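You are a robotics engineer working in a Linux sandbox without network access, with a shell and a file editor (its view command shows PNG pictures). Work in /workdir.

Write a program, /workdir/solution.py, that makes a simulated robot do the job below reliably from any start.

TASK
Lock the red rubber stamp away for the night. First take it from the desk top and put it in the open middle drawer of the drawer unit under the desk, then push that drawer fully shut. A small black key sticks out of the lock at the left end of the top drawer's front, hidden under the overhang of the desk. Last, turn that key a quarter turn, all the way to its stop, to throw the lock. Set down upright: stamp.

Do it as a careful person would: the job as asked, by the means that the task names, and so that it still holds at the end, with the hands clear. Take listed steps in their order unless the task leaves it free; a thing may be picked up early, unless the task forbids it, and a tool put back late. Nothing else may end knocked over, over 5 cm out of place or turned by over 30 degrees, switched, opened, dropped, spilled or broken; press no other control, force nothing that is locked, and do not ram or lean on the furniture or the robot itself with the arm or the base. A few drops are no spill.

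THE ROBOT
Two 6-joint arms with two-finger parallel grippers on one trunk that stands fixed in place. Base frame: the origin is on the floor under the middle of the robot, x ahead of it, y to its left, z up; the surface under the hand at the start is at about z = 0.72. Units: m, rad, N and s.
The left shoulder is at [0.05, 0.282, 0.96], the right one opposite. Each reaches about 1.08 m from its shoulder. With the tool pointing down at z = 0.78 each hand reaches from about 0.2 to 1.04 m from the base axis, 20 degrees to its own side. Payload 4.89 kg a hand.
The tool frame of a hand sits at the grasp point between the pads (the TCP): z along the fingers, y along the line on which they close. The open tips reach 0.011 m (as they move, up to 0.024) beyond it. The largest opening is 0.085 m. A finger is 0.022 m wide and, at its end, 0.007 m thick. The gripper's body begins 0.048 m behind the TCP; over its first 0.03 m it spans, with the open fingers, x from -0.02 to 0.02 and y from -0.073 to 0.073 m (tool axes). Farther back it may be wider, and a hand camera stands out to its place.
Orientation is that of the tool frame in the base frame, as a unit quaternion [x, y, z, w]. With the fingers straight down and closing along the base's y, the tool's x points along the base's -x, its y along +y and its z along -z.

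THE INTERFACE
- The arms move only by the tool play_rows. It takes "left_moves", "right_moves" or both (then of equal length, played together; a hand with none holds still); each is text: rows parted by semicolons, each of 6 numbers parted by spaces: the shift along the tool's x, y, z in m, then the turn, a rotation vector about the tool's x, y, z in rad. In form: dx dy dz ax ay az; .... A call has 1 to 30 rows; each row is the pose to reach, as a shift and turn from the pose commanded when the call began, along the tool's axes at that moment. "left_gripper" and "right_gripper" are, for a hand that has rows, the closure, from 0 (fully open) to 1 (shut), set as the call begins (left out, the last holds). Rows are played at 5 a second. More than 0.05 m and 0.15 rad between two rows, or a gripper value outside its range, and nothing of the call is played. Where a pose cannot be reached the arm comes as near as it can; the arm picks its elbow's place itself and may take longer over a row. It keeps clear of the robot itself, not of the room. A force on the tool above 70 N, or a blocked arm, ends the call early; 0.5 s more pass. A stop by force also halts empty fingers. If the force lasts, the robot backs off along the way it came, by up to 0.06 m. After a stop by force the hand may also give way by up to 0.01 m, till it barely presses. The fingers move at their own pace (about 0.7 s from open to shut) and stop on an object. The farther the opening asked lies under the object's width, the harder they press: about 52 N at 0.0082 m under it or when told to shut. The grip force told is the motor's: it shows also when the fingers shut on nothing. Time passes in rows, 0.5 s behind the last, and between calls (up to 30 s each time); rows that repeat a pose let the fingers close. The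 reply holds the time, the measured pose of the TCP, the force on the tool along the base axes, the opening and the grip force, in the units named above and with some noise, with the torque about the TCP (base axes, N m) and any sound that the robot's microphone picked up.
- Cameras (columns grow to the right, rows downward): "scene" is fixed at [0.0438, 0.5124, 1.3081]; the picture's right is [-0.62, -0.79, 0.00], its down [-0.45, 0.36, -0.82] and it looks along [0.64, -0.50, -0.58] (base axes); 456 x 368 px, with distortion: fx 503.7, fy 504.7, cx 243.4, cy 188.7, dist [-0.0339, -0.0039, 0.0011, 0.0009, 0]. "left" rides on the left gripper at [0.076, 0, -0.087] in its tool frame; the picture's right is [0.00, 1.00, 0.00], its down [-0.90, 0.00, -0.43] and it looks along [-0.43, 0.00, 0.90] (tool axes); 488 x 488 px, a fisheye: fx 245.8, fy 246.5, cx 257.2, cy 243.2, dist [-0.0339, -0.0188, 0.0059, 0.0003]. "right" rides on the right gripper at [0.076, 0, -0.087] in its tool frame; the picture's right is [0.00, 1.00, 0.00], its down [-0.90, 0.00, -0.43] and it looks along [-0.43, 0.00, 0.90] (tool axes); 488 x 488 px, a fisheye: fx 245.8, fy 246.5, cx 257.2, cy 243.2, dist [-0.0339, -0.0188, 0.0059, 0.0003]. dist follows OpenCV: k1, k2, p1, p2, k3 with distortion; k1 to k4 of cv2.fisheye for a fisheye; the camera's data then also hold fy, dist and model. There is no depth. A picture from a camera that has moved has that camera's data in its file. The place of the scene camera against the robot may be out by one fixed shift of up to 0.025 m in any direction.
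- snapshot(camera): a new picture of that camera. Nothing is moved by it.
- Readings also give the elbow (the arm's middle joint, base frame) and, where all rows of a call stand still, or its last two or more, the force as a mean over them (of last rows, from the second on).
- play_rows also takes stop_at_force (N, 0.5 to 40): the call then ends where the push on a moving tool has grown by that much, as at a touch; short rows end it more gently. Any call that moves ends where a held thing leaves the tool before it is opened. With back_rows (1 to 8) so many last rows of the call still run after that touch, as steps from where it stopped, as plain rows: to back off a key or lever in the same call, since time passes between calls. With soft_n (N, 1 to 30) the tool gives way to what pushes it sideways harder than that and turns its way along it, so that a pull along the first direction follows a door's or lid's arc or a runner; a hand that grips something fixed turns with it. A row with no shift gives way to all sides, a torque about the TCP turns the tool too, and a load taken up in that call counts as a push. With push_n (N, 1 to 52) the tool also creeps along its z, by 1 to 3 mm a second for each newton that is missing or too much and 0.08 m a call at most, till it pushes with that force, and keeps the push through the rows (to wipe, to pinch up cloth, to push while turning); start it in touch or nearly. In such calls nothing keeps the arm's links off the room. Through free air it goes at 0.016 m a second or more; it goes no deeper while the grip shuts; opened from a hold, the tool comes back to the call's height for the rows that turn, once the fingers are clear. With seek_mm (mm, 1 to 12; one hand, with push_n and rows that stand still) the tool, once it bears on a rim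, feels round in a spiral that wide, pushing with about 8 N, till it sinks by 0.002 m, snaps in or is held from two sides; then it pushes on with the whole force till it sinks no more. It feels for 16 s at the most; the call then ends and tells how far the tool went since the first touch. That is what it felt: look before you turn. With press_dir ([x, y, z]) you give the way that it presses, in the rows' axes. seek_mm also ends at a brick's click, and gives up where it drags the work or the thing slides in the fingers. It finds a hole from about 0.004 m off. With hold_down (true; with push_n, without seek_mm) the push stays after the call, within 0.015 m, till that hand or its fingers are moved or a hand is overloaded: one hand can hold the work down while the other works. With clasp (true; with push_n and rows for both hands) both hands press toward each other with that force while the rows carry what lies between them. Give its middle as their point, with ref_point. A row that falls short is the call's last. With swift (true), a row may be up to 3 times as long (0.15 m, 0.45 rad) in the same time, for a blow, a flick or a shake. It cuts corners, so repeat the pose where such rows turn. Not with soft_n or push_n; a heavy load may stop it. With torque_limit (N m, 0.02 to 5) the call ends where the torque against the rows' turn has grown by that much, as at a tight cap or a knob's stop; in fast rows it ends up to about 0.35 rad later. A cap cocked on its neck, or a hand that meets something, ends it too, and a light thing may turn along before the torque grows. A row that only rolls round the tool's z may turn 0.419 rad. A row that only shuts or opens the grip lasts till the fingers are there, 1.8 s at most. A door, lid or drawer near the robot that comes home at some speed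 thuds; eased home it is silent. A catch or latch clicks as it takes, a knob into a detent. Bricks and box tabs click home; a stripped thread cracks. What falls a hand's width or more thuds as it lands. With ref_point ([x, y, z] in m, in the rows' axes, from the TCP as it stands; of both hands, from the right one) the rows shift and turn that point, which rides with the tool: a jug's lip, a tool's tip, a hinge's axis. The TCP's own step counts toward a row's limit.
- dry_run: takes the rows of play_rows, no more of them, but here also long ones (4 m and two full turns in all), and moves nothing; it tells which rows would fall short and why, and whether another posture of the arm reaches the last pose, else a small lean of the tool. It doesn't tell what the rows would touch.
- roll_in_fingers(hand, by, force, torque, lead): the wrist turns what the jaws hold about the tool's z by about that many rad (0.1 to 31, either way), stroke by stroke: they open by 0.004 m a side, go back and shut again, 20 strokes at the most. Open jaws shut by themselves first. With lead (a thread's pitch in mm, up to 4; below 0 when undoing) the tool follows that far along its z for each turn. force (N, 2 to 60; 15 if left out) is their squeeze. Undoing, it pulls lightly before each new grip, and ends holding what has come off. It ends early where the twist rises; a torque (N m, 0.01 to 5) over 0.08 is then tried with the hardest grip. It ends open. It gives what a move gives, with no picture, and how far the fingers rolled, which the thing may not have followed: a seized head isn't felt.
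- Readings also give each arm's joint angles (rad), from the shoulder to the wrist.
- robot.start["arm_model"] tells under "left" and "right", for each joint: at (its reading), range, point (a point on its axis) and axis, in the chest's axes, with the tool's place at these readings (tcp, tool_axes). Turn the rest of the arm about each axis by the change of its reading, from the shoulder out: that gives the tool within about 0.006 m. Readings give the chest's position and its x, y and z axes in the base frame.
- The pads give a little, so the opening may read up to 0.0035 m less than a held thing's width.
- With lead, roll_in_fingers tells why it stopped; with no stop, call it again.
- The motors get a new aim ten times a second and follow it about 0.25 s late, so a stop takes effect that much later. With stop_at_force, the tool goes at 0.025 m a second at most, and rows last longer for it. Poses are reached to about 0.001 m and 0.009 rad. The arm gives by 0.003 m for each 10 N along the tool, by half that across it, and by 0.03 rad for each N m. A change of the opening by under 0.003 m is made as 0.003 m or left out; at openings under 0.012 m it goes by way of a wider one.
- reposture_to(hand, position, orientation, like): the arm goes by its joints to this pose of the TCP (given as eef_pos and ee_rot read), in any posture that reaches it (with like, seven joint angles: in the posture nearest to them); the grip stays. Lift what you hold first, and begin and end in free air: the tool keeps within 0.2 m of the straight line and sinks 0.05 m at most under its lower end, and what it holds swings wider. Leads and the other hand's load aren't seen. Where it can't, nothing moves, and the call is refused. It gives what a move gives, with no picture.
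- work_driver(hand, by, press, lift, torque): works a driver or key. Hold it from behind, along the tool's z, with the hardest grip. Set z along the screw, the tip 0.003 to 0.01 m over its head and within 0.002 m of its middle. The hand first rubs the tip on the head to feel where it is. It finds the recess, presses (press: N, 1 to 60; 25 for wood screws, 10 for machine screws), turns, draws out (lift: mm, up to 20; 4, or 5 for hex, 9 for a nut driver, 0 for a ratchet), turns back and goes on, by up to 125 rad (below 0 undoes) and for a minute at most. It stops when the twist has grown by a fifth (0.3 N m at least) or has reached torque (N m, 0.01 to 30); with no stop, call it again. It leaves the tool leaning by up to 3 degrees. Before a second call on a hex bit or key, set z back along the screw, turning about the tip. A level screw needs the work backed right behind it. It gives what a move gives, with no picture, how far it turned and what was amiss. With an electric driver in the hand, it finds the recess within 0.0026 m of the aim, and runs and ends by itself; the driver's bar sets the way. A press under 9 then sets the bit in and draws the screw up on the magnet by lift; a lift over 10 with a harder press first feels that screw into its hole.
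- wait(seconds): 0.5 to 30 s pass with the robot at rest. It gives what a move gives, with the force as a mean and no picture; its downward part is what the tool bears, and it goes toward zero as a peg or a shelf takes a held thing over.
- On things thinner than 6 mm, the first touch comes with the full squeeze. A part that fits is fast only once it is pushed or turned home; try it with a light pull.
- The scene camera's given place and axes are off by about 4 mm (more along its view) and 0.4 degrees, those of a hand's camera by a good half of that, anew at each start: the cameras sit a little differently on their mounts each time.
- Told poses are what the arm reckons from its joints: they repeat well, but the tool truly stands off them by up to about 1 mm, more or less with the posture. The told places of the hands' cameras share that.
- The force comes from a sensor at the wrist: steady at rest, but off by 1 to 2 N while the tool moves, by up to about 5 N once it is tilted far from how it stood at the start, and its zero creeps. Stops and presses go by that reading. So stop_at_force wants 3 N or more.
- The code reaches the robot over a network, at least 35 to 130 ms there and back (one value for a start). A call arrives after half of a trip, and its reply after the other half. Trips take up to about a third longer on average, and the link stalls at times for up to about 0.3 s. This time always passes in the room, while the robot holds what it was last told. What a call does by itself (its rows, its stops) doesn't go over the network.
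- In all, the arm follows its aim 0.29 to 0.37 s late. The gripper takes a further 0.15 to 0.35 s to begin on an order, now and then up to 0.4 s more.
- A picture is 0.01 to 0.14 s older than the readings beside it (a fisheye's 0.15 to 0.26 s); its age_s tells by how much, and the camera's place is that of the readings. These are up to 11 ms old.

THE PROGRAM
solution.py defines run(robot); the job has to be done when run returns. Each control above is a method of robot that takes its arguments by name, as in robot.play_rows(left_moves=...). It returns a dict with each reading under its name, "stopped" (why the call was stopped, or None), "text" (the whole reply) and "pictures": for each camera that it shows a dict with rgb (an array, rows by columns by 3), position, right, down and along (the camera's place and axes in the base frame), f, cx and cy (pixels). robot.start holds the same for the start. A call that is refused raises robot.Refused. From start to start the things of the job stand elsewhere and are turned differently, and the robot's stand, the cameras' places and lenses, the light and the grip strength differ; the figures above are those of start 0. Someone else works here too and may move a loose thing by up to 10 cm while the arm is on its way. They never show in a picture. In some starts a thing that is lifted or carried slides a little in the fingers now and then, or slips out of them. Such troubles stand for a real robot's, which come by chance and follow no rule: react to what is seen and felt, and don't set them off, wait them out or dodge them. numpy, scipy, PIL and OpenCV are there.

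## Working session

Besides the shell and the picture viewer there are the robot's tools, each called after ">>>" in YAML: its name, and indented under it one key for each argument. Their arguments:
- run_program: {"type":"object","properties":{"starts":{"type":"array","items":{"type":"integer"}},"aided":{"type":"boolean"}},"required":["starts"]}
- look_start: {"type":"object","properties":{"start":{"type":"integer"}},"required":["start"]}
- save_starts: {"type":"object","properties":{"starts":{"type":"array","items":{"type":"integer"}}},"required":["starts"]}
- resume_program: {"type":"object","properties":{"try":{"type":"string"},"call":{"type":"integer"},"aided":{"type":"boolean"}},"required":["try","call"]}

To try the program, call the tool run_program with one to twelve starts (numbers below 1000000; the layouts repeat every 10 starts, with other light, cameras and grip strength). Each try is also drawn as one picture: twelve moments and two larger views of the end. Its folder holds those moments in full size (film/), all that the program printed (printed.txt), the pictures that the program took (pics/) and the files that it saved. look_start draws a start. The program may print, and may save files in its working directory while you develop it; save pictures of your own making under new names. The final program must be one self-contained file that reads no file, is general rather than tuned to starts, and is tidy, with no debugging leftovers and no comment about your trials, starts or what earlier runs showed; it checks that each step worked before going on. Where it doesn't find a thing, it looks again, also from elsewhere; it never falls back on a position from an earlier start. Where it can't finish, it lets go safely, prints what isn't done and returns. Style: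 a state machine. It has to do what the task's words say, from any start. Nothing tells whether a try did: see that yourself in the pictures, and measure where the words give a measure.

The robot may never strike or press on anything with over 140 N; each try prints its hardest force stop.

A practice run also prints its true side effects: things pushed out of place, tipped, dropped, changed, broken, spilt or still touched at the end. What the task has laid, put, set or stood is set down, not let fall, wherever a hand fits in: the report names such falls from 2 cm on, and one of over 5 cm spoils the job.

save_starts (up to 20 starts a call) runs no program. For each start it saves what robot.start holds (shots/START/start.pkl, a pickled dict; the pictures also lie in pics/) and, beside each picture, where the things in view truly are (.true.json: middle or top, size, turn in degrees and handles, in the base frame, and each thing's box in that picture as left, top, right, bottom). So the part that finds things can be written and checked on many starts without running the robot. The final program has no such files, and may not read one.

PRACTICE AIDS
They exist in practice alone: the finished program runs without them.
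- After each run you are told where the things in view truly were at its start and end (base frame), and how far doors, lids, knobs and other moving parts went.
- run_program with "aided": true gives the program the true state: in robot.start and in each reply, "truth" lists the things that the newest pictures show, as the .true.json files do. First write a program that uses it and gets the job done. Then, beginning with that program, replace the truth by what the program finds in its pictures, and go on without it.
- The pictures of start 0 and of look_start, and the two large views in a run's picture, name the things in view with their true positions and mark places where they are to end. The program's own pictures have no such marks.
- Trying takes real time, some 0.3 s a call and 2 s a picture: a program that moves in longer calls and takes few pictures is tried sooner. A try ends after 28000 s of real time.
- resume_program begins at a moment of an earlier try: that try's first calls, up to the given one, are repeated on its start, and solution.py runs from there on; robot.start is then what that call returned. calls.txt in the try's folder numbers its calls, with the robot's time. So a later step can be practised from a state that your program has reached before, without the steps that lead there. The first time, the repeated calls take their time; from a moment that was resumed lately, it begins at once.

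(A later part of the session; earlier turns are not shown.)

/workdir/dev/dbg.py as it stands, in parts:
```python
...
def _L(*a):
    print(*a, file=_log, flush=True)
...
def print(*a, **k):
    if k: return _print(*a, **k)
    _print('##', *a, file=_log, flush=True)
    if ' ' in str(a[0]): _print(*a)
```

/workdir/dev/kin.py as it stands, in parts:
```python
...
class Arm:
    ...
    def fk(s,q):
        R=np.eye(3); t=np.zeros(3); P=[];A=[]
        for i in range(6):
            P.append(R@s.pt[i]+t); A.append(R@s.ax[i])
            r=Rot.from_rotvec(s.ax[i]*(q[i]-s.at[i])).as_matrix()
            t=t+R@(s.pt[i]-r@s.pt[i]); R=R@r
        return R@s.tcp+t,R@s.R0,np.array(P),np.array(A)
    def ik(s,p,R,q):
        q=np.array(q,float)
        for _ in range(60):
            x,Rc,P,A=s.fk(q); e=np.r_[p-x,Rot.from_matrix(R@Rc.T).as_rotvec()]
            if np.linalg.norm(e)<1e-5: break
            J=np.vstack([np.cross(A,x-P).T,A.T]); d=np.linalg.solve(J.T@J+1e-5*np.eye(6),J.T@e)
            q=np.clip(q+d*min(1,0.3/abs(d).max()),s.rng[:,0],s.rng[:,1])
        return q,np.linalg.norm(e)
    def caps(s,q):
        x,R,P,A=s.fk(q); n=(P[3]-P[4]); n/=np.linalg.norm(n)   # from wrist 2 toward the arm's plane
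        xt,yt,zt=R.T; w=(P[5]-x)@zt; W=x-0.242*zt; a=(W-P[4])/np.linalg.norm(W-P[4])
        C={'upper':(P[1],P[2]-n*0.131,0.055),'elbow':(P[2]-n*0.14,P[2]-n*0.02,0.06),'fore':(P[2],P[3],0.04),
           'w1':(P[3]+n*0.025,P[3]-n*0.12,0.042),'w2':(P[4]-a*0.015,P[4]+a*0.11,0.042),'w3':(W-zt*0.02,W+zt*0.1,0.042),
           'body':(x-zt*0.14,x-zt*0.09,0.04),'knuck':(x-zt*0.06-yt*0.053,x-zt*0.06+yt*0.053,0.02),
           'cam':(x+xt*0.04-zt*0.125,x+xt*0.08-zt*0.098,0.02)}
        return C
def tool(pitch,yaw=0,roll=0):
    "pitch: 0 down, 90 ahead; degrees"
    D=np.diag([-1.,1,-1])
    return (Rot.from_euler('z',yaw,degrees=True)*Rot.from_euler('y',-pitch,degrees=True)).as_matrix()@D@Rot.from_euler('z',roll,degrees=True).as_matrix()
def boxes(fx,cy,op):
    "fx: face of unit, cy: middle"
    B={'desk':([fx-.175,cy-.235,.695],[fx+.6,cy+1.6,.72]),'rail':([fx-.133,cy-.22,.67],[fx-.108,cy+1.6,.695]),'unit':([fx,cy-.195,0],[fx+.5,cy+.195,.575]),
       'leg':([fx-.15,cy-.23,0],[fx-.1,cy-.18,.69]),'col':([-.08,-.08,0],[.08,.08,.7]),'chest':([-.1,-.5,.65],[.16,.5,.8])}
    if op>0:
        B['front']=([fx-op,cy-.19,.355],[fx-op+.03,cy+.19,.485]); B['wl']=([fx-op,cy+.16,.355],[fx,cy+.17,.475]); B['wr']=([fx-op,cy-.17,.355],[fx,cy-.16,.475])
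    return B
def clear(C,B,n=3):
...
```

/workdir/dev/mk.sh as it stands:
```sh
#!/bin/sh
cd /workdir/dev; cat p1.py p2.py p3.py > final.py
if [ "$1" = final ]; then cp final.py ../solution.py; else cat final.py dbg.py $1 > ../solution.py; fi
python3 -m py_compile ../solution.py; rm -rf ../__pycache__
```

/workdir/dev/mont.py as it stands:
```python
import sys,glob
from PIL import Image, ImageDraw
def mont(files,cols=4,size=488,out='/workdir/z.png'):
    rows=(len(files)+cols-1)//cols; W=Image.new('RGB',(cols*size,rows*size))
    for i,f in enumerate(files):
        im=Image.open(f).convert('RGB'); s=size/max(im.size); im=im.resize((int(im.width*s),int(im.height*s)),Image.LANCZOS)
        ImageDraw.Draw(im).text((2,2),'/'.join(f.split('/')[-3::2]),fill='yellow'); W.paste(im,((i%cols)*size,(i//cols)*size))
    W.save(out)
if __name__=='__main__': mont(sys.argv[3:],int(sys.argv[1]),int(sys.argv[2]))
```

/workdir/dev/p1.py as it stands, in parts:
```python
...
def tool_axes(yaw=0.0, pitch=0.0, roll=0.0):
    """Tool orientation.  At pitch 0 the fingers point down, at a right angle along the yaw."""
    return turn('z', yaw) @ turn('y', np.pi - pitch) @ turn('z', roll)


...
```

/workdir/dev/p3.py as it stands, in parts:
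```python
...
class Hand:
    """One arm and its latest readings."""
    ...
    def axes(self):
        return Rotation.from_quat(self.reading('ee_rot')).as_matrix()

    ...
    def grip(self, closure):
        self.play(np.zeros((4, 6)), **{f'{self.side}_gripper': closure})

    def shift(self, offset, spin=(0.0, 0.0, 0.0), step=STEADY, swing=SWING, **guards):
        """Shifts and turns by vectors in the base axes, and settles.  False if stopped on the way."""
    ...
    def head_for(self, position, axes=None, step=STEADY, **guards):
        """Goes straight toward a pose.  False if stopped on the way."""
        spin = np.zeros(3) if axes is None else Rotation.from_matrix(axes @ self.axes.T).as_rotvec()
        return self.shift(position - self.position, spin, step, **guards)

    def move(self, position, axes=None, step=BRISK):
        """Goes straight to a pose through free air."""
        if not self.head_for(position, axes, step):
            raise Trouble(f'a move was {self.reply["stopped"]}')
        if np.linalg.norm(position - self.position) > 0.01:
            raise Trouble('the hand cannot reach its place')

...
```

>>> run_program:
  starts: [6,8,3,5,7,9]
  aided: true

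```text
start 6: the program ran to its end; ended at 124 s after 56 calls; force stops 0; side effects: none; picture: runs/009_start6/film.png
truly, at the start (base frame, m): paid stamp middle [0.629, -0.01, 0.753], turned -163.0 degrees; inside of the pedestal middle drawer top [0.578, -0.1, 0.367], turned -90.0 degrees; pedestal middle drawer middle [0.558, -0.1, 0.397], slid to 0.34 (shut 0.0, open 0.36); pedestal key middle [0.688, 0.063, 0.517], turned to 0.0 degrees (shut 0.0, open 90.0); printer head cleaning key middle [0.889, -0.392, 0.936], slid to -0.0 (shut 0.0, open 0.002); inkjet printer power key middle [0.893, -0.262, 0.949], slid to -0.0 (shut 0.0, open 0.002); inkjet printer copy key middle [0.898, -0.392, 0.966], slid to -0.0 (shut 0.0, open 0.002); card game box middle [0.932, 0.232, 0.733], turned -81.0 degrees; memo sheet middle [0.925, 0.224, 0.72], its own corners [[0.863, 0.293, 0.72], [0.878, 0.143, 0.72], [0.988, 0.155, 0.721], [0.972, 0.304, 0.72]], 100% lying open; black ink tank middle [0.949, 0.082, 0.809], turned -90.0 degrees; desk telephone speaker key middle [0.952, 0.409, 0.757], slid to -0.0 (shut 0.0, open 0.002); yellow ink tank middle [0.993, 0.082, 0.809], turned -90.0 degrees; frilled cloth trim middle [0.926, 0.437, 0.732]; desk telephone hash key middle [0.948, 0.436, 0.755], slid to -0.0 (shut 0.0, open 0.002); printer paper cassette middle [0.966, -0.232, 0.786], slid to 0.0 (shut 0.0, open 0.3); desk telephone nine key middle [0.965, 0.436, 0.762], slid to -0.0 (shut 0.0, open 0.002)
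truly, at the end (base frame, m): pedestal middle drawer middle [0.898, -0.1, 0.397], slid to -0.0 (shut 0.0, open 0.36); pedestal key middle [0.688, 0.063, 0.517], turned to 90.0 degrees (shut 0.0, open 90.0); printer head cleaning key middle [0.889, -0.392, 0.936], slid to -0.0 (shut 0.0, open 0.002); inkjet printer copy key middle [0.898, -0.392, 0.966], slid to -0.0 (shut 0.0, open 0.002); pedestal top drawer middle [0.908, -0.1, 0.504], slid to 0.0002 (shut 0.0, open 0.36); inkjet printer power key middle [0.893, -0.262, 0.949], slid to -0.0 (shut 0.0, open 0.002)
truly, parts that move: pedestal middle drawer slides from 0 (shut) to 360 (open) mm: 340 at the start, -0 to 340 on the way, -0 at the end; pedestal key turns from 0 (shut) to 90 (open) degrees: 0 at the start, 0 to 90 on the way, 90 at the end; printer head cleaning key slides from 0 (shut) to 2 (open) mm: -0 at the start, -0 to -0 on the way, -0 at the end; inkjet printer power key slides from 0 (shut) to 2 (open) mm: -0 at the start, -0 to -0 on the way, -0 at the end; inkjet printer copy key slides from 0 (shut) to 2 (open) mm: -0 at the start, -0 to -0 on the way, -0 at the end; desk telephone speaker key slides from 0 (shut) to 2 (open) mm: -0 at the start, -0 to -0 on the way, -0 at the end; desk telephone hash key slides from 0 (shut) to 2 (open) mm: -0 at the start, -0 to -0 on the way, -0 at the end; printer paper cassette slides from 0 (shut) to 300 (open) mm: 0 at the start, 0 to 0 on the way, 0 at the end
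The stamp is locked away.

start 8: the program ran to its end; ended at 283 s after 135 calls; force stops 0; side effects: none; picture: runs/009_start8/film.png
truly, at the start (base frame, m): paid stamp middle [0.63, -0.139, 0.753], turned 41.0 degrees; inside of the pedestal middle drawer top [0.578, -0.2, 0.367], turned -90.0 degrees; pedestal middle drawer middle [0.558, -0.2, 0.397], slid to 0.34 (shut 0.0, open 0.36); pedestal key middle [0.688, -0.037, 0.517], turned to 0.0 degrees (shut 0.0, open 90.0); inkjet printer power key middle [0.893, -0.362, 0.949], slid to -0.0 (shut 0.0, open 0.002); printer head cleaning key middle [0.889, -0.492, 0.936], slid to -0.0 (shut 0.0, open 0.002); inkjet printer copy key middle [0.898, -0.492, 0.966], slid to -0.0 (shut 0.0, open 0.002); black tank cap middle [0.949, -0.018, 0.853], turned -90.0 degrees; black ink tank middle [0.949, -0.018, 0.809], turned -90.0 degrees; card game box middle [0.932, 0.132, 0.733], turned -81.0 degrees; memo sheet middle [0.925, 0.124, 0.72], its own corners [[0.862, 0.193, 0.72], [0.878, 0.044, 0.72], [0.988, 0.055, 0.721], [0.972, 0.204, 0.72]], 100% lying open; yellow tank cap middle [0.993, -0.018, 0.853], turned -90.0 degrees
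truly, at the end (base frame, m): pedestal middle drawer middle [0.898, -0.2, 0.397], slid to -0.0 (shut 0.0, open 0.36); pedestal key middle [0.688, -0.037, 0.517], turned to 0.0 degrees (shut 0.0, open 90.0); inkjet printer power key middle [0.893, -0.362, 0.949], slid to -0.0 (shut 0.0, open 0.002); printer head cleaning key middle [0.889, -0.492, 0.936], slid to -0.0 (shut 0.0, open 0.002); pedestal top drawer middle [0.909, -0.2, 0.504], slid to 0.0 (shut 0.0, open 0.36); inkjet printer copy key middle [0.898, -0.492, 0.966], slid to -0.0 (shut 0.0, open 0.002)
truly, parts that move: pedestal middle drawer slides from 0 (shut) to 360 (open) mm: 340 at the start, -0 to 340 on the way, -0 at the end; pedestal key turns from 0 (shut) to 90 (open) degrees: 0 at the start, 0 to 0 on the way, 0 at the end; inkjet printer power key slides from 0 (shut) to 2 (open) mm: -0 at the start, -0 to -0 on the way, -0 at the end; printer head cleaning key slides from 0 (shut) to 2 (open) mm: -0 at the start, -0 to -0 on the way, -0 at the end; inkjet printer copy key slides from 0 (shut) to 2 (open) mm: -0 at the start, -0 to -0 on the way, -0 at the end; printer paper cassette slides from 0 (shut) to 300 (open) mm: 0 at the start, 0 to 0 on the way, 0 at the end; pedestal top drawer slides from 0 (shut) to 360 (open) mm: 0 at the start, 0 to 0 on the way, 0 at the end; piglet bin lid turns from 0 (shut) to 62 (open) degrees: -0 at the start, -0 to -0 on the way, -0 at the end
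Giving up: the step search_key keeps failing.  Not done: turn the key.

start 3: the program ran to its end; ended at 125 s after 56 calls; force stops 0; side effects: none; picture: runs/009_start3/film.png
truly, at the start (base frame, m): paid stamp middle [0.781, 0.066, 0.753], turned 152.0 degrees; inside of the pedestal middle drawer top [0.628, -0.1, 0.367], turned -90.0 degrees; pedestal middle drawer middle [0.608, -0.1, 0.397], slid to 0.34 (shut 0.0, open 0.36); pedestal key middle [0.738, 0.063, 0.517], turned to 0.0 degrees (shut 0.0, open 90.0); inkjet printer power key middle [0.943, -0.262, 0.949], slid to -0.0 (shut 0.0, open 0.002); printer head cleaning key middle [0.939, -0.392, 0.936], slid to -0.0 (shut 0.0, open 0.002); inkjet printer copy key middle [0.948, -0.392, 0.966], slid to -0.0 (shut 0.0, open 0.002); frilled cloth trim middle [0.976, 0.437, 0.732]; desk telephone speaker key middle [1.002, 0.409, 0.757], slid to -0.0 (shut 0.0, open 0.002); desk telephone hash key middle [0.998, 0.436, 0.755], slid to -0.0 (shut 0.0, open 0.002); card game box middle [0.982, 0.232, 0.733], turned -81.0 degrees; desk telephone zero key middle [0.998, 0.456, 0.755], slid to -0.0 (shut 0.0, open 0.002); memo sheet middle [0.975, 0.224, 0.72], its own corners [[0.913, 0.293, 0.72], [0.928, 0.143, 0.72], [1.038, 0.155, 0.721], [1.022, 0.304, 0.72]], 100% lying open; desk telephone star key middle [0.998, 0.476, 0.755], slid to -0.0 (shut 0.0, open 0.002); desk telephone nine key middle [1.015, 0.436, 0.762], slid to -0.0 (shut 0.0, open 0.002); computer mouse middle [0.885, 0.617, 0.739], turned -28.0 degrees
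truly, at the end (base frame, m): pedestal middle drawer middle [0.948, -0.1, 0.397], slid to -0.0 (shut 0.0, open 0.36); pedestal key middle [0.738, 0.063, 0.517], turned to 90.0 degrees (shut 0.0, open 90.0); pedestal top drawer middle [0.958, -0.1, 0.504], slid to 0.0001 (shut 0.0, open 0.36); printer head cleaning key middle [0.939, -0.392, 0.936], slid to -0.0 (shut 0.0, open 0.002)
truly, parts that move: pedestal middle drawer slides from 0 (shut) to 360 (open) mm: 340 at the start, -0 to 340 on the way, -0 at the end; pedestal key turns from 0 (shut) to 90 (open) degrees: 0 at the start, 0 to 90 on the way, 90 at the end; inkjet printer power key slides from 0 (shut) to 2 (open) mm: -0 at the start, -0 to -0 on the way, -0 at the end; printer head cleaning key slides from 0 (shut) to 2 (open) mm: -0 at the start, -0 to -0 on the way, -0 at the end; inkjet printer copy key slides from 0 (shut) to 2 (open) mm: -0 at the start, -0 to -0 on the way, -0 at the end; desk telephone speaker key slides from 0 (shut) to 2 (open) mm: -0 at the start, -0 to -0 on the way, -0 at the end; desk telephone hash key slides from 0 (shut) to 2 (open) mm: -0 at the start, -0 to -0 on the way, -0 at the end; desk telephone zero key slides from 0 (shut) to 2 (open) mm: -0 at the start, -0 to -0 on the way, -0 at the end
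The stamp is locked away.

start 5: the program ran to its end; ended at 125 s after 56 calls; force stops 0; side effects: none; picture: runs/009_start5/film.png
truly, at the start (base frame, m): paid stamp middle [0.638, 0.173, 0.753], turned 57.0 degrees; inside of the pedestal middle drawer top [0.628, -0.15, 0.367], turned -90.0 degrees; pedestal middle drawer middle [0.608, -0.15, 0.397], slid to 0.34 (shut 0.0, open 0.36); pedestal key middle [0.738, 0.013, 0.517], turned to 0.0 degrees (shut 0.0, open 90.0); printer head cleaning key middle [0.939, -0.442, 0.936], slid to -0.0 (shut 0.0, open 0.002); card game box middle [0.982, 0.182, 0.733], turned -81.0 degrees; memo sheet middle [0.975, 0.174, 0.72], its own corners [[0.912, 0.243, 0.72], [0.928, 0.094, 0.72], [1.038, 0.105, 0.721], [1.022, 0.254, 0.72]], 100% lying open; frilled cloth trim middle [0.976, 0.387, 0.732]; desk telephone speaker key middle [1.002, 0.359, 0.757], slid to -0.0 (shut 0.0, open 0.002); desk telephone hash key middle [0.998, 0.386, 0.755], slid to -0.0 (shut 0.0, open 0.002); printer paper cassette middle [1.016, -0.282, 0.786], slid to 0.0 (shut 0.0, open 0.3); desk telephone zero key middle [0.998, 0.406, 0.755], slid to -0.0 (shut 0.0, open 0.002); black tank cap middle [0.999, 0.032, 0.853], turned -90.0 degrees; desk telephone nine key middle [1.015, 0.386, 0.762], slid to -0.0 (shut 0.0, open 0.002); desk telephone star key middle [0.998, 0.426, 0.755], slid to -0.0 (shut 0.0, open 0.002); desk telephone eight key middle [1.015, 0.406, 0.762], slid to -0.0 (shut 0.0, open 0.002)
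truly, at the end (base frame, m): pedestal middle drawer middle [0.948, -0.15, 0.397], slid to -0.0 (shut 0.0, open 0.36); pedestal key middle [0.738, 0.013, 0.517], turned to 90.0 degrees (shut 0.0, open 90.0); pedestal top drawer middle [0.958, -0.15, 0.504], slid to 0.0001 (shut 0.0, open 0.36); printer head cleaning key middle [0.939, -0.442, 0.936], slid to -0.0 (shut 0.0, open 0.002)
truly, parts that move: pedestal middle drawer slides from 0 (shut) to 360 (open) mm: 340 at the start, -0 to 340 on the way, -0 at the end; pedestal key turns from 0 (shut) to 90 (open) degrees: 0 at the start, 0 to 90 on the way, 90 at the end; printer head cleaning key slides from 0 (shut) to 2 (open) mm: -0 at the start, -0 to -0 on the way, -0 at the end; desk telephone speaker key slides from 0 (shut) to 2 (open) mm: -0 at the start, -0 to -0 on the way, -0 at the end; desk telephone hash key slides from 0 (shut) to 2 (open) mm: -0 at the start, -0 to -0 on the way, -0 at the end; printer paper cassette slides from 0 (shut) to 300 (open) mm: 0 at the start, 0 to 0 on the way, 0 at the end; desk telephone zero key slides from 0 (shut) to 2 (open) mm: -0 at the start, -0 to -0 on the way, -0 at the end; desk telephone nine key slides from 0 (shut) to 2 (open) mm: -0 at the start, -0 to -0 on the way, -0 at the end
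The stamp is locked away.

start 7: the program ran to its end; ended at 123 s after 56 calls; force stops 0; side effects: none; picture: runs/009_start7/film.png
truly, at the start (base frame, m): paid stamp middle [0.754, -0.02, 0.753], turned -16.0 degrees; inside of the pedestal middle drawer top [0.678, -0.15, 0.367], turned -90.0 degrees; pedestal middle drawer middle [0.658, -0.15, 0.397], slid to 0.34 (shut 0.0, open 0.36); pedestal key middle [0.788, 0.013, 0.517], turned to 0.0 degrees (shut 0.0, open 90.0); frilled cloth trim middle [1.026, 0.387, 0.732]; desk telephone hash key middle [1.048, 0.386, 0.755], slid to -0.0 (shut 0.0, open 0.002); desk telephone zero key middle [1.048, 0.406, 0.755], slid to -0.0 (shut 0.0, open 0.002); card game box middle [1.032, 0.182, 0.733], turned -81.0 degrees; desk telephone star key middle [1.048, 0.426, 0.755], slid to -0.0 (shut 0.0, open 0.002); computer mouse middle [0.935, 0.567, 0.739], turned -28.0 degrees; desk telephone nine key middle [1.065, 0.386, 0.762], slid to -0.0 (shut 0.0, open 0.002); memo sheet middle [1.025, 0.174, 0.72], its own corners [[0.963, 0.243, 0.72], [0.978, 0.093, 0.72], [1.088, 0.105, 0.721], [1.072, 0.254, 0.72]], 100% lying open; desk telephone eight key middle [1.065, 0.406, 0.762], slid to -0.0 (shut 0.0, open 0.002); desk telephone seven key middle [1.066, 0.426, 0.762], slid to -0.0 (shut 0.0, open 0.002); desk telephone six key middle [1.083, 0.386, 0.769], slid to -0.0 (shut 0.0, open 0.002); desk telephone five key middle [1.083, 0.406, 0.769], slid to -0.0 (shut 0.0, open 0.002)
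truly, at the end (base frame, m): pedestal middle drawer middle [0.998, -0.15, 0.397], slid to -0.0 (shut 0.0, open 0.36); pedestal key middle [0.788, 0.013, 0.517], turned to 90.0 degrees (shut 0.0, open 90.0); pedestal top drawer middle [1.008, -0.15, 0.504], slid to -0.0 (shut 0.0, open 0.36)
truly, parts that move: pedestal middle drawer slides from 0 (shut) to 360 (open) mm: 340 at the start, -0 to 340 on the way, -0 at the end; pedestal key turns from 0 (shut) to 90 (open) degrees: 0 at the start, 0 to 90 on the way, 90 at the end; desk telephone hash key slides from 0 (shut) to 2 (open) mm: -0 at the start, -0 to -0 on the way, -0 at the end; desk telephone zero key slides from 0 (shut) to 2 (open) mm: -0 at the start, -0 to -0 on the way, -0 at the end; desk telephone star key slides from 0 (shut) to 2 (open) mm: -0 at the start, -0 to -0 on the way, -0 at the end; desk telephone nine key slides from 0 (shut) to 2 (open) mm: -0 at the start, -0 to -0 on the way, -0 at the end; desk telephone eight key slides from 0 (shut) to 2 (open) mm: -0 at the start, -0 to -0 on the way, -0 at the end; desk telephone seven key slides from 0 (shut) to 2 (open) mm: -0 at the start, -0 to -0 on the way, -0 at the end
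The stamp is locked away.

start 9: the program ran to its end; ended at 133 s after 64 calls; force stops 0; side effects: none; picture: runs/009_start9/film.png
truly, at the start (base frame, m): paid stamp middle [0.617, 0.118, 0.753], turned 67.0 degrees; inside of the pedestal middle drawer top [0.628, -0.1, 0.367], turned -90.0 degrees; pedestal middle drawer middle [0.608, -0.1, 0.397], slid to 0.34 (shut 0.0, open 0.36); pedestal key middle [0.738, 0.063, 0.517], turned to 0.0 degrees (shut 0.0, open 90.0); printer paper cassette middle [1.016, -0.232, 0.786], slid to 0.0 (shut 0.0, open 0.3); frilled cloth trim middle [0.976, 0.437, 0.732]; card game box middle [0.982, 0.232, 0.733], turned -81.0 degrees; desk telephone speaker key middle [1.002, 0.409, 0.757], slid to -0.0 (shut 0.0, open 0.002); memo sheet middle [0.975, 0.224, 0.72], its own corners [[0.913, 0.293, 0.72], [0.928, 0.143, 0.72], [1.038, 0.155, 0.721], [1.022, 0.304, 0.72]], 100% lying open; desk telephone hash key middle [0.998, 0.436, 0.755], slid to -0.0 (shut 0.0, open 0.002); desk telephone zero key middle [0.998, 0.456, 0.755], slid to -0.0 (shut 0.0, open 0.002); desk telephone star key middle [0.998, 0.476, 0.755], slid to -0.0 (shut 0.0, open 0.002); desk telephone nine key middle [1.015, 0.436, 0.762], slid to -0.0 (shut 0.0, open 0.002); computer mouse middle [0.885, 0.617, 0.739], turned -28.0 degrees; desk telephone eight key middle [1.016, 0.456, 0.762], slid to -0.0 (shut 0.0, open 0.002); desk telephone seven key middle [1.016, 0.476, 0.762], slid to -0.0 (shut 0.0, open 0.002)
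truly, at the end (base frame, m): pedestal middle drawer middle [0.948, -0.1, 0.397], slid to -0.0 (shut 0.0, open 0.36); pedestal key middle [0.738, 0.063, 0.517], turned to 90.0 degrees (shut 0.0, open 90.0); pedestal top drawer middle [0.958, -0.1, 0.504], slid to 0.0 (shut 0.0, open 0.36); printer head cleaning key middle [0.939, -0.392, 0.936], slid to -0.0 (shut 0.0, open 0.002)
truly, parts that move: pedestal middle drawer slides from 0 (shut) to 360 (open) mm: 340 at the start, -0 to 340 on the way, -0 at the end; pedestal key turns from 0 (shut) to 90 (open) degrees: 0 at the start, 0 to 90 on the way, 90 at the end; printer paper cassette slides from 0 (shut) to 300 (open) mm: 0 at the start, 0 to 0 on the way, 0 at the end; desk telephone speaker key slides from 0 (shut) to 2 (open) mm: -0 at the start, -0 to -0 on the way, -0 at the end; desk telephone hash key slides from 0 (shut) to 2 (open) mm: -0 at the start, -0 to -0 on the way, -0 at the end; desk telephone zero key slides from 0 (shut) to 2 (open) mm: -0 at the start, -0 to -0 on the way, -0 at the end; desk telephone star key slides from 0 (shut) to 2 (open) mm: -0 at the start, -0 to -0 on the way, -0 at the end; desk telephone nine key slides from 0 (shut) to 2 (open) mm: -0 at the start, -0 to -0 on the way, -0 at the end
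The stamp is locked away.
```

```bash
cd /workdir; grep -n -A32 '## turn_wrist' runs/009_start8/log.txt | cut -c1-215; for s in 6 8 3 5 7 9; do echo "== $s"; grep -E 'overlap|start_over' runs/009_start$s/log.txt | tr -d '\n'; echo;  [ $s != 8 ] && grep find_key runs/009_start$s/log.txt | sed 's/find_key//' | tr -d '\n'; echo; done; python3 dev/mont.py 4 400 $(ls runs/009_start8/pics/*left.png | tail -8)
```

```text
48:## turn_wrist
49-  76.6 l [0.5082 0.0536 0.4793] [ -0.4 -55.   -0.4] F [-2.1  1.2  3.3] T [-0.1   0.27 -0.16] w 0.0 34.3   [([0.812, -0.114, 0.401], 42.0, 0), -0.0, 0.0]
50-  78.8 l [0.5082 0.0535 0.4793] [ -0.5 -55.   -0.5] F [-2.2  1.3  3.2] T [-0.11  0.23 -0.17] w 0.03 0.1   [([0.812, -0.114, 0.401], 42.0, 0), -0.0, 0.0]
51-## search_key
52-  86.1 l [ 0.578  -0.0336  0.5169] [-127.     0.7  127. ] F [-4.2  4.6  4.2] T [-0.03  0.67 -0.69] w 0.03 0.0   [([0.812, -0.114, 0.401], 42.0, 0), -0.0, 0.0]
53-    find_key [0.1591 0.5201 3.0638 0.6288]
54-## aim_at_key
55-  90.3 l [ 0.6274 -0.0371  0.5199] [ 69.1 -69.5 -69.5] F [-4.3  4.1  4.1] T [-0.02  0.65 -0.59] w 0.03 0.1   [([0.812, -0.114, 0.401], 42.0, 0), -0.0, 0.0]
56-    find_key [0.1565 0.5175 0.0064 0.5762]
57-  94.4 l [ 0.6272 -0.0371  0.52  ] [-127.3   -0.2  127.3] F [-3.4  3.2  4.5] T [-0.02  0.72 -0.47] w 0.03 0.1   [([0.812, -0.114, 0.401], 42.0, 0), -0.0, 0.0]
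58-    find_key [ 0.1576  0.5187 -0.0116  0.7165]
59-  98.5 l [ 0.6274 -0.0372  0.5202] [-69.6 -69.1  69.1] F [-3.3  3.9  4.3] T [-0.02  0.69 -0.59] w 0.03 0.0   [([0.812, -0.114, 0.401], 42.0, 0), -0.0, 0.0]
60-    find_key [0.16   0.5187 0.1511 0.6609]
61-## grip_key
62- 102.6 l [ 0.6286 -0.0385  0.5179] [-126.8    0.2  127.1] F [-3.6  4.   4.4] T [-0.03  0.69 -0.62] w 0.03 0.1   [([0.812, -0.114, 0.401], 42.0, 0), -0.0, 0.0]
63- 105.0 l [ 0.6558 -0.0403  0.5148] [ 126.8    0.2 -127.1] F [-4.7  3.6  4.8] T [-0.02  0.75 -0.55] w 0.03 0.0  : the arm was blocked (forearm on something out [([0.812, -0.114, 0.401], 42.0, 0), -0.0, 0.0]
64- 106.6 l [ 0.6558 -0.0404  0.5147] [ 126.7    0.  -127.1] F [-3.7  3.7  4.6] T [-0.02  0.74 -0.54] w 0.03 0.2   [([0.812, -0.114, 0.401], 42.0, 0), -0.0, 0.0]
65- 108.4 l [ 0.6174 -0.0404  0.5153] [ 126.8    0.2 -127.1] F [-3.   3.5  4. ] T [ 0.02  0.66 -0.5 ] w 0.03 0.1   [([0.812, -0.114, 0.401], 42.0, 0), -0.0, 0.0]
66-## search_key
67- 109.8 l [ 0.5778 -0.0335  0.5171] [-127.2    0.   127. ] F [-3.2  3.6  3.6] T [-0.03  0.57 -0.53] w 0.03 0.1   [([0.812, -0.114, 0.401], 42.0, 0), -0.0, 0.0]
68-    find_key [ 0.1583  0.5199 -0.0149  0.5812]
69-## aim_at_key
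70- 114.0 l [ 0.6277 -0.0382  0.5193] [ 69.  -69.6 -69.5] F [-4.2  3.7  4.5] T [-0.01  0.73 -0.56] w 0.03 0.1   [([0.812, -0.114, 0.401], 42.0, 0), -0.0, 0.0]
71-    find_key [0.1564 0.5167 0.0054 0.5516]
72- 118.1 l [ 0.6278 -0.0382  0.5198] [ 127.5   -0.5 -127.1] F [-3.1  4.2  4.4] T [-0.02  0.69 -0.62] w 0.03 0.0   [([0.812, -0.114, 0.401], 42.0, 0), -0.0, 0.0]
73-    find_key [ 0.1579  0.5188 -0.0062  0.7034]
74- 122.2 l [ 0.6275 -0.0381  0.5205] [-69.1 -69.4  68.9] F [-3.7  3.7  3.6] T [-0.01  0.58 -0.58] w 0.03 0.1   [([0.812, -0.114, 0.401], 42.0, 0), -0.0, 0.0]
75-    find_key [0.1599 0.5186 3.3291 0.6043]
76-## grip_key
77- 126.2 l [ 0.6277 -0.038   0.5172] [-127.2    0.5  127.2] F [-3.7  4.1  4.2] T [-0.01  0.66 -0.61] w 0.03 0.1   [([0.812, -0.114, 0.401], 42.0, 0), -0.0, 0.0]
78- 129.4 l [ 0.6447 -0.0399  0.5087] [ 126.8   -0.5 -127.3] F [-3.3  3.6  4.7] T [ 0.    0.73 -0.56] w 0.03 0.0  : the arm was blocked (forearm on something out [([0.812, -0.114, 0.401], 42.0, 0), -0.0, 0.0]
79- 131.1 l [ 0.6447 -0.0399  0.5088] [ 126.8   -0.5 -127.3] F [-3.3  3.9  4.3] T [ 0.    0.69 -0.59] w 0.03 0.1   [([0.812, -0.114, 0.401], 42.0, 0), -0.0, 0.0]
80- 132.9 l [ 0.6055 -0.0397  0.5083] [ 126.8   -0.5 -127.3] F [-3.4  3.5  4.5] T [ 0.    0.7  -0.55] w 0.03 0.1   [([0.812, -0.114, 0.401], 42.0, 0), -0.0, 0.0]
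== 6
    overlap 0.9540753    overlap 0.9644571
     [0.1636 0.5217 3.1866 0.5754]     [ 0.1588  0.519  -0.0065  0.6998]     [0.1638 0.5189 3.1422 0.6618]     [ 0.1649  0.516  -0.0027  0.6673]     [0.1639 0.5193 1.4755 0.6985]
== 8
    overlap 0.9725101    overlap 0.96730006

== 3
    overlap 0.970176    overlap 0.7099483
     [0.1631 0.5191 0.0327 0.5565]     [0.1604 0.5185 0.0002 0.5969]     [0.1637 0.5173 0.018  0.6679]     [ 0.1632  0.5167 -0.1158  0.5869]     [0.1636 0.5175 1.3659 0.7724]
== 5
    overlap 0.9481799    overlap 0.9557343
     [0.1621 0.5217 3.1364 0.6705]     [0.1576 0.5188 0.0012 0.6327]     [0.162  0.5202 3.1388 0.6669]     [ 0.1638  0.5177 -0.084   0.5945]     [0.1625 0.5205 1.7472 0.7295]
== 7
    overlap 0.9628008    overlap 0.9653178
     [ 0.1624  0.5194 -0.0017  0.681 ]     [0.1577 0.5207 0.0027 0.6617]     [0.1622 0.518  0.0169 0.6542]     [ 0.1604  0.515  -0.0581  0.6236]     [0.1622 0.5187 1.4083 0.7395]
== 9
    overlap 0.95960784    overlap 0.95637405
     [ 0.1546  0.5188 -0.0204  0.6654]     [0.1535 0.5157 3.1403 0.6002]     [ 0.1543  0.5176 -0.0244  0.7134]     [ 0.157   0.5195 -0.051   0.5873]     [0.1544 0.5181 1.4517 0.767 ]
```

View /workdir/z.png

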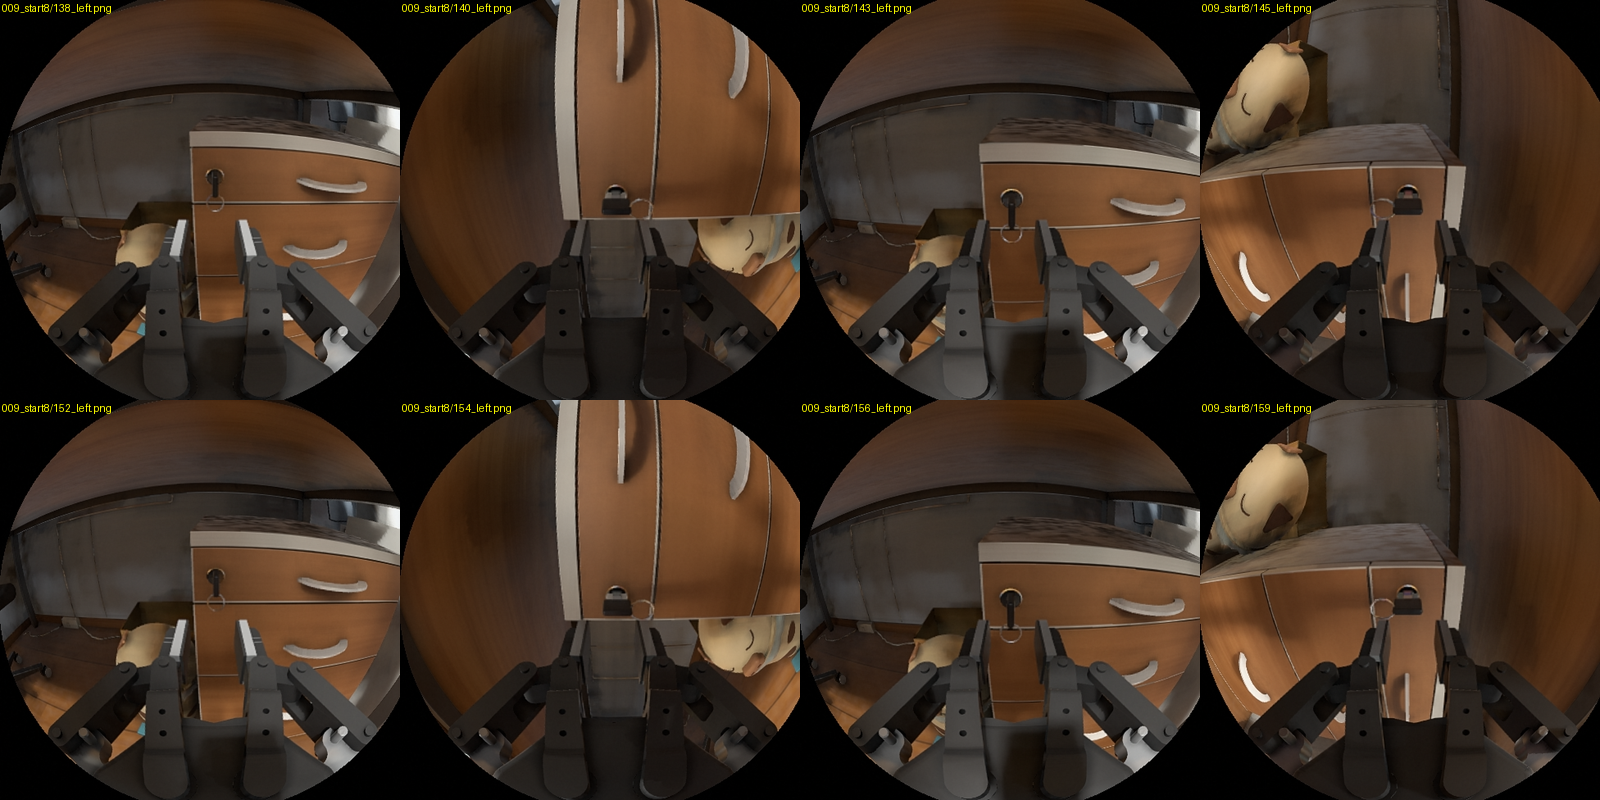

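```bash
cd /workdir; grep -h 'blocked' runs/009_start8/log.txt | cut -c1-60; grep -A3 'grip_key' runs/009_start6/log.txt | cut -c1-170; cd dev; cat > t7.py <<'E'
from kin import *
np.set_printoptions(precision=2,suppress=True,linewidth=200)
q0=np.array([0.45,1.5,1.4,1.3,-2.0,0])
def cl(arm,q,fx,cy,keys=('desk','rail')):
    B=boxes(fx,cy,0); return clear(arm.caps(q),{k:B[k] for k in keys},1)[0]
for fx,cy,p in ((.708,-.2,[.6558,-.0403,.5148]),(.708,-.2,[.6447,-.04,.5087]),(.708,-.2,[.6275,-.038,.5205]),(.708,-.2,[.667,-.037,.517]),(.708,-.1,[.667,.063,.517])):
    q,e=L.ik(np.array(p),tool(90,0,180),q0); print(p,q,round(e,4),cl(L,q,fx,cy))
print('cone')
for fx,cy in ((.658,-.2),(.708,-.25),(.708,-.2),(.708,-.1),(.758,-.15),(.808,-.1),(.808,-.2),(.858,-.1)):
    o=f'{fx} {cy}: '
    for al in (0,10,20,30,40):
        c=[];q=q0
        for th in (0,30,60,90,100):
            R=Rot.from_euler('x',th,degrees=True).as_matrix()@tool(90+al,0,180)
            p=np.array([fx-.024,cy+.163,.517])-.017*R[:,2]
            q,e=L.ik(p,R,q); c.append(cl(L,q,fx,cy)[0] if e<1e-3 else -9)
        o+=f'| a{al} {np.int32(np.array(c)*1e3)} '
    print(o)
print('all postures')
rng=np.random.default_rng(0)
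for name,arm in (('L',L),('R',Rr)):
    S=[]
    for i in range(150):
        q,e=arm.ik(np.array([.667,-.037,.517]),tool(90,0,180),rng.uniform(np.maximum(arm.rng[:,0],-3),np.minimum(arm.rng[:,1],3)))
        w=(q+np.pi)%(2*np.pi)-np.pi
        if e<1e-4 and not any(np.allclose(w,s,atol=.05) for s in S):
            S.append(w); print(name,q,clear(arm.caps(q),boxes(.708,-.2,0),2), arm.fk(q)[2][2])
print(L.rng.T)
E
python3 t7.py
```

```text
 105.0 l [ 0.6558 -0.0403  0.5148] [ 126.8    0.2 -127.1] F 
 129.4 l [ 0.6447 -0.0399  0.5087] [ 126.8   -0.5 -127.3] F 
 153.7 l [ 0.6458 -0.0409  0.5078] [ 126.6    0.2 -127.3] F 
 177.3 l [ 0.6546 -0.0399  0.514 ] [ 126.7   -0.4 -127.6] F 
 201.6 l [ 0.645  -0.0401  0.5089] [ 126.9    0.4 -127.2] F 
 225.9 l [ 0.6444 -0.0396  0.5082] [ 126.6   -0.4 -127.3] F 
 249.4 l [ 0.6561 -0.0399  0.5133] [ 126.9    0.2 -127.2] F 
 273.9 l [ 0.6464 -0.0405  0.5084] [ 127.    -0.2 -127. ] F 
## grip_key
  98.4 l [0.6268 0.0625 0.5173] [-126.7   -0.2  127.7] F [1.4 1.2 1.7] T [-0.02  0.29 -0.19] w 0.03 0.0   [([0.802, -0.029, 0.401], -163.0, 0), -0.0, 0.0]
 100.9 l [0.6651 0.0618 0.5169] [ 126.9   -0.4 -127.3] F [1.4 2.1 1.3] T [-0.03  0.24 -0.32] w 0.03 0.1   [([0.802, -0.029, 0.401], -163.0, 0), -0.0, 0.0]
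 103.0 l [0.6659 0.0629 0.5174] [ 127.4    0.  -127.2] F [-0.5  2.4  2. ] T [-0.03  0.28 -0.17] w 0.006 47.6   [([0.802, -0.029, 0.401], -163.0, 0), -0.0, 0.0]
[0.6558, -0.0403, 0.5148] [ 0.68  1.52  1.25  1.2  -2.25  0.  ] 0.0 (0.02, 'fore', 'desk')
[0.6447, -0.04, 0.5087] [ 0.7   1.53  1.27  1.22 -2.27  0.  ] 0.0 (0.031, 'fore', 'desk')
[0.6275, -0.038, 0.5205] [ 0.71  1.49  1.33  1.25 -2.28  0.  ] 0.0 (0.041, 'fore', 'desk')
[0.667, -0.037, 0.517] [ 0.67  1.52  1.24  1.19 -2.24  0.  ] 0.0 (0.012, 'fore', 'desk')
[0.667, 0.063, 0.517] [ 0.51  1.47  1.49  1.39 -2.08  0.  ] 0.0 (0.018, 'fore', 'desk')
cone
0.658 -0.2: | a0 [1 1 1 1 1] | a10 [20 16  9  0 -4] | a20 [ 32  21   9  -6 -12] | a30 [ 40  20   2 -17 -25] | a40 [-9000    17    -8   -32   -40] 
0.708 -0.25: | a0 [11 11 11 11 11] | a10 [36 31 22  9  4] | a20 [56 42 24  2 -6] | a30 [ 75  49  21  -9 -21] | a40 [-9000    53    13   -25   -38] 
0.708 -0.2: | a0 [12 12 12 12 12] | a10 [34 30 22 11  7] | a20 [50 39 24  5 -2] | a30 [ 64  43  21  -4 -16] | a40 [-9000    45    13   -20   -35] 
0.708 -0.1: | a0 [18 18 18 18 18] | a10 [34 32 27 20 17] | a20 [43 37 29 17 11] | a30 [49 37 25  9  0] | a40 [ 58  36  19  -4 -17] 
0.758 -0.15: | a0 [25 25 25 25 25] | a10 [49 45 37 26 22] | a20 [66 56 42 21 13] | a30 [81 63 41 12  0] | a40 [-9000    69    37    -2   -19] 
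0.808 -0.1: | a0 [39 39 39 39 39] | a10 [64 62 54 42 37] | a20 [84 76 61 39 29] | a30 [102  86  63  30  17] | a40 [-9000    96    62    16    -3] 
0.808 -0.2: | a0 [32 32 32 32 32] | a10 [63 58 47 32 26] | a20 [90 77 55 27 17] | a30 [-9000    91    57    17     2] | a40 [-9000   106    56     2   -18] 
0.858 -0.1: | a0 [49 49 49 49 49] | a10 [76 75 65 51 45] | a20 [100  95  75  47  37] | a30 [124 111  80  39  22] | a40 [-9000   128    83    25     2] 
all postures
L [ 0.67  1.52  1.24  1.19 -2.24  0.  ] [(0.012, 'fore', 'desk'), (0.035, 'w1', 'rail')] [0.39 0.15 0.98]
R [ 0.55  1.48  1.43  1.34 -2.12  0.  ] [(0.016, 'fore', 'desk'), (0.041, 'w1', 'desk')] [ 0.42 -0.19  1.  ]
[[-2.97 -1.66  0.03 -1.15 -2.97 -3.05]
 [ 2.97  1.95  2.86  4.76  2.97  3.05]]
```

```bash
cd /workdir; grep -E ' (98\.|102\.|105\.)' runs/009_start8/calls.txt; cat > dev/ex4.py <<'E'

def run(robot):
    h=Hand(robot,'left'); fx=.708; K=np.array([fx,-.037,.517])
    h.grip(.65)
    h.move(K-[.06,0,0],tool_axes(0,np.pi/2,np.pi))
    for i in range(11):
        if not h.shift(np.array([.002,0,0]),step=.001): break
    for tilt,gap,cl in ((6,.047,1.0),(10,.047,.92)):
        t=np.radians(tilt); A=tool_axes(0,np.pi/2+t,np.pi); c=K-[.028,0,0]
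        h.move(c-A[:,2]*.05,A); _L('##',tilt,gap,cl)
        if not h.head_for(c-A[:,2]*(gap-.028),A,step=.005,stop_at_force=5): continue
        aim=h.position; h.grip(1.0); h.shift(h.position-aim)
        if cl<1: h.grip(cl)
        for a,sw in ((.5,.05),(.5,.05),(.42,.05),(.45,.015)):
            if not h.shift(np.zeros(3),a*h.axes[:,2],swing=sw,torque_limit=.4): break
        _L('roll',np.degrees(np.arctan2(-h.axes[1,0],h.axes[2,0])))
        for a,sw in ((-.7,.05),(-.7,.05),(-.45,.015)):
            if not h.shift(np.zeros(3),a*h.axes[:,2],swing=sw,torque_limit=.4): break
        h.grip(.65); h.shift(-.03*h.axes[:,2])
E
dev/mk.sh ex4.py
```

```text
44 98.5 s play_rows
45 98.6 s snapshot
46 102.6 s play_rows
47 105.0 s play_rows
```

>>> resume_program:
  try: "009_start8"
  call: 46
  aided: true

```text
start 8: the program ran to its end; ended at 192 s after 37 calls; force stops 0; side effects: none; picture: runs/010_start8/film.png
truly, at the start (base frame, m): paid stamp middle [0.63, -0.139, 0.753], turned 41.0 degrees; inside of the pedestal middle drawer top [0.578, -0.2, 0.367], turned -90.0 degrees; pedestal middle drawer middle [0.558, -0.2, 0.397], slid to 0.34 (shut 0.0, open 0.36); pedestal key middle [0.688, -0.037, 0.517], turned to 0.0 degrees (shut 0.0, open 90.0); inkjet printer power key middle [0.893, -0.362, 0.949], slid to -0.0 (shut 0.0, open 0.002); printer head cleaning key middle [0.889, -0.492, 0.936], slid to -0.0 (shut 0.0, open 0.002); inkjet printer copy key middle [0.898, -0.492, 0.966], slid to -0.0 (shut 0.0, open 0.002); black tank cap middle [0.949, -0.018, 0.853], turned -90.0 degrees; black ink tank middle [0.949, -0.018, 0.809], turned -90.0 degrees; card game box middle [0.932, 0.132, 0.733], turned -81.0 degrees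; memo sheet middle [0.925, 0.124, 0.72], its own corners [[0.862, 0.193, 0.72], [0.878, 0.044, 0.72], [0.988, 0.055, 0.721], [0.972, 0.204, 0.72]], 100% lying open; yellow tank cap middle [0.993, -0.018, 0.853], turned -90.0 degrees
truly, at the end (base frame, m): paid stamp middle [0.812, -0.114, 0.401], turned 42.0 degrees; pedestal middle drawer middle [0.898, -0.2, 0.397], slid to 0.0 (shut 0.0, open 0.36); pedestal key middle [0.688, -0.037, 0.517], turned to -0.0 degrees (shut 0.0, open 90.0); tape roll middle [0.825, -0.22, 0.376], turned -90.0 degrees; pedestal top drawer middle [0.909, -0.2, 0.504], slid to 0.0 (shut 0.0, open 0.36); memo sheet middle [0.925, 0.124, 0.72], its own corners [[0.862, 0.193, 0.72], [0.878, 0.044, 0.72], [0.988, 0.055, 0.721], [0.972, 0.204, 0.72]], 100% lying open; piglet bin lid middle [0.88, 0.119, 0.242], turned to -0.0 degrees (shut 0.0, open 62.0); inkjet printer power key middle [0.893, -0.362, 0.949], slid to -0.0 (shut 0.0, open 0.002); printer head cleaning key middle [0.889, -0.492, 0.936], slid to -0.0 (shut 0.0, open 0.002); inkjet printer copy key middle [0.898, -0.492, 0.966], slid to -0.0 (shut 0.0, open 0.002); card game box middle [0.932, 0.132, 0.733], turned -81.0 degrees; tape roll middle [0.916, -0.305, 0.376], turned -90.0 degrees; black ink tank middle [0.949, -0.018, 0.809], turned -90.0 degrees
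truly, parts that move: pedestal middle drawer slides from 0 (shut) to 360 (open) mm: 340 at the start, -0 to 340 on the way, 0 at the end; pedestal key turns from 0 (shut) to 90 (open) degrees: 0 at the start, 0 to 90 on the way, -0 at the end; inkjet printer power key slides from 0 (shut) to 2 (open) mm: -0 at the start, -0 to -0 on the way, -0 at the end; printer head cleaning key slides from 0 (shut) to 2 (open) mm: -0 at the start, -0 to -0 on the way, -0 at the end; inkjet printer copy key slides from 0 (shut) to 2 (open) mm: -0 at the start, -0 to -0 on the way, -0 at the end; printer paper cassette slides from 0 (shut) to 300 (open) mm: 0 at the start, 0 to 0 on the way, 0 at the end; pedestal top drawer slides from 0 (shut) to 360 (open) mm: 0 at the start, 0 to 0.1 on the way, 0 at the end; piglet bin lid turns from 0 (shut) to 62 (open) degrees: -0 at the start, -0 to -0 on the way, -0 at the end
```

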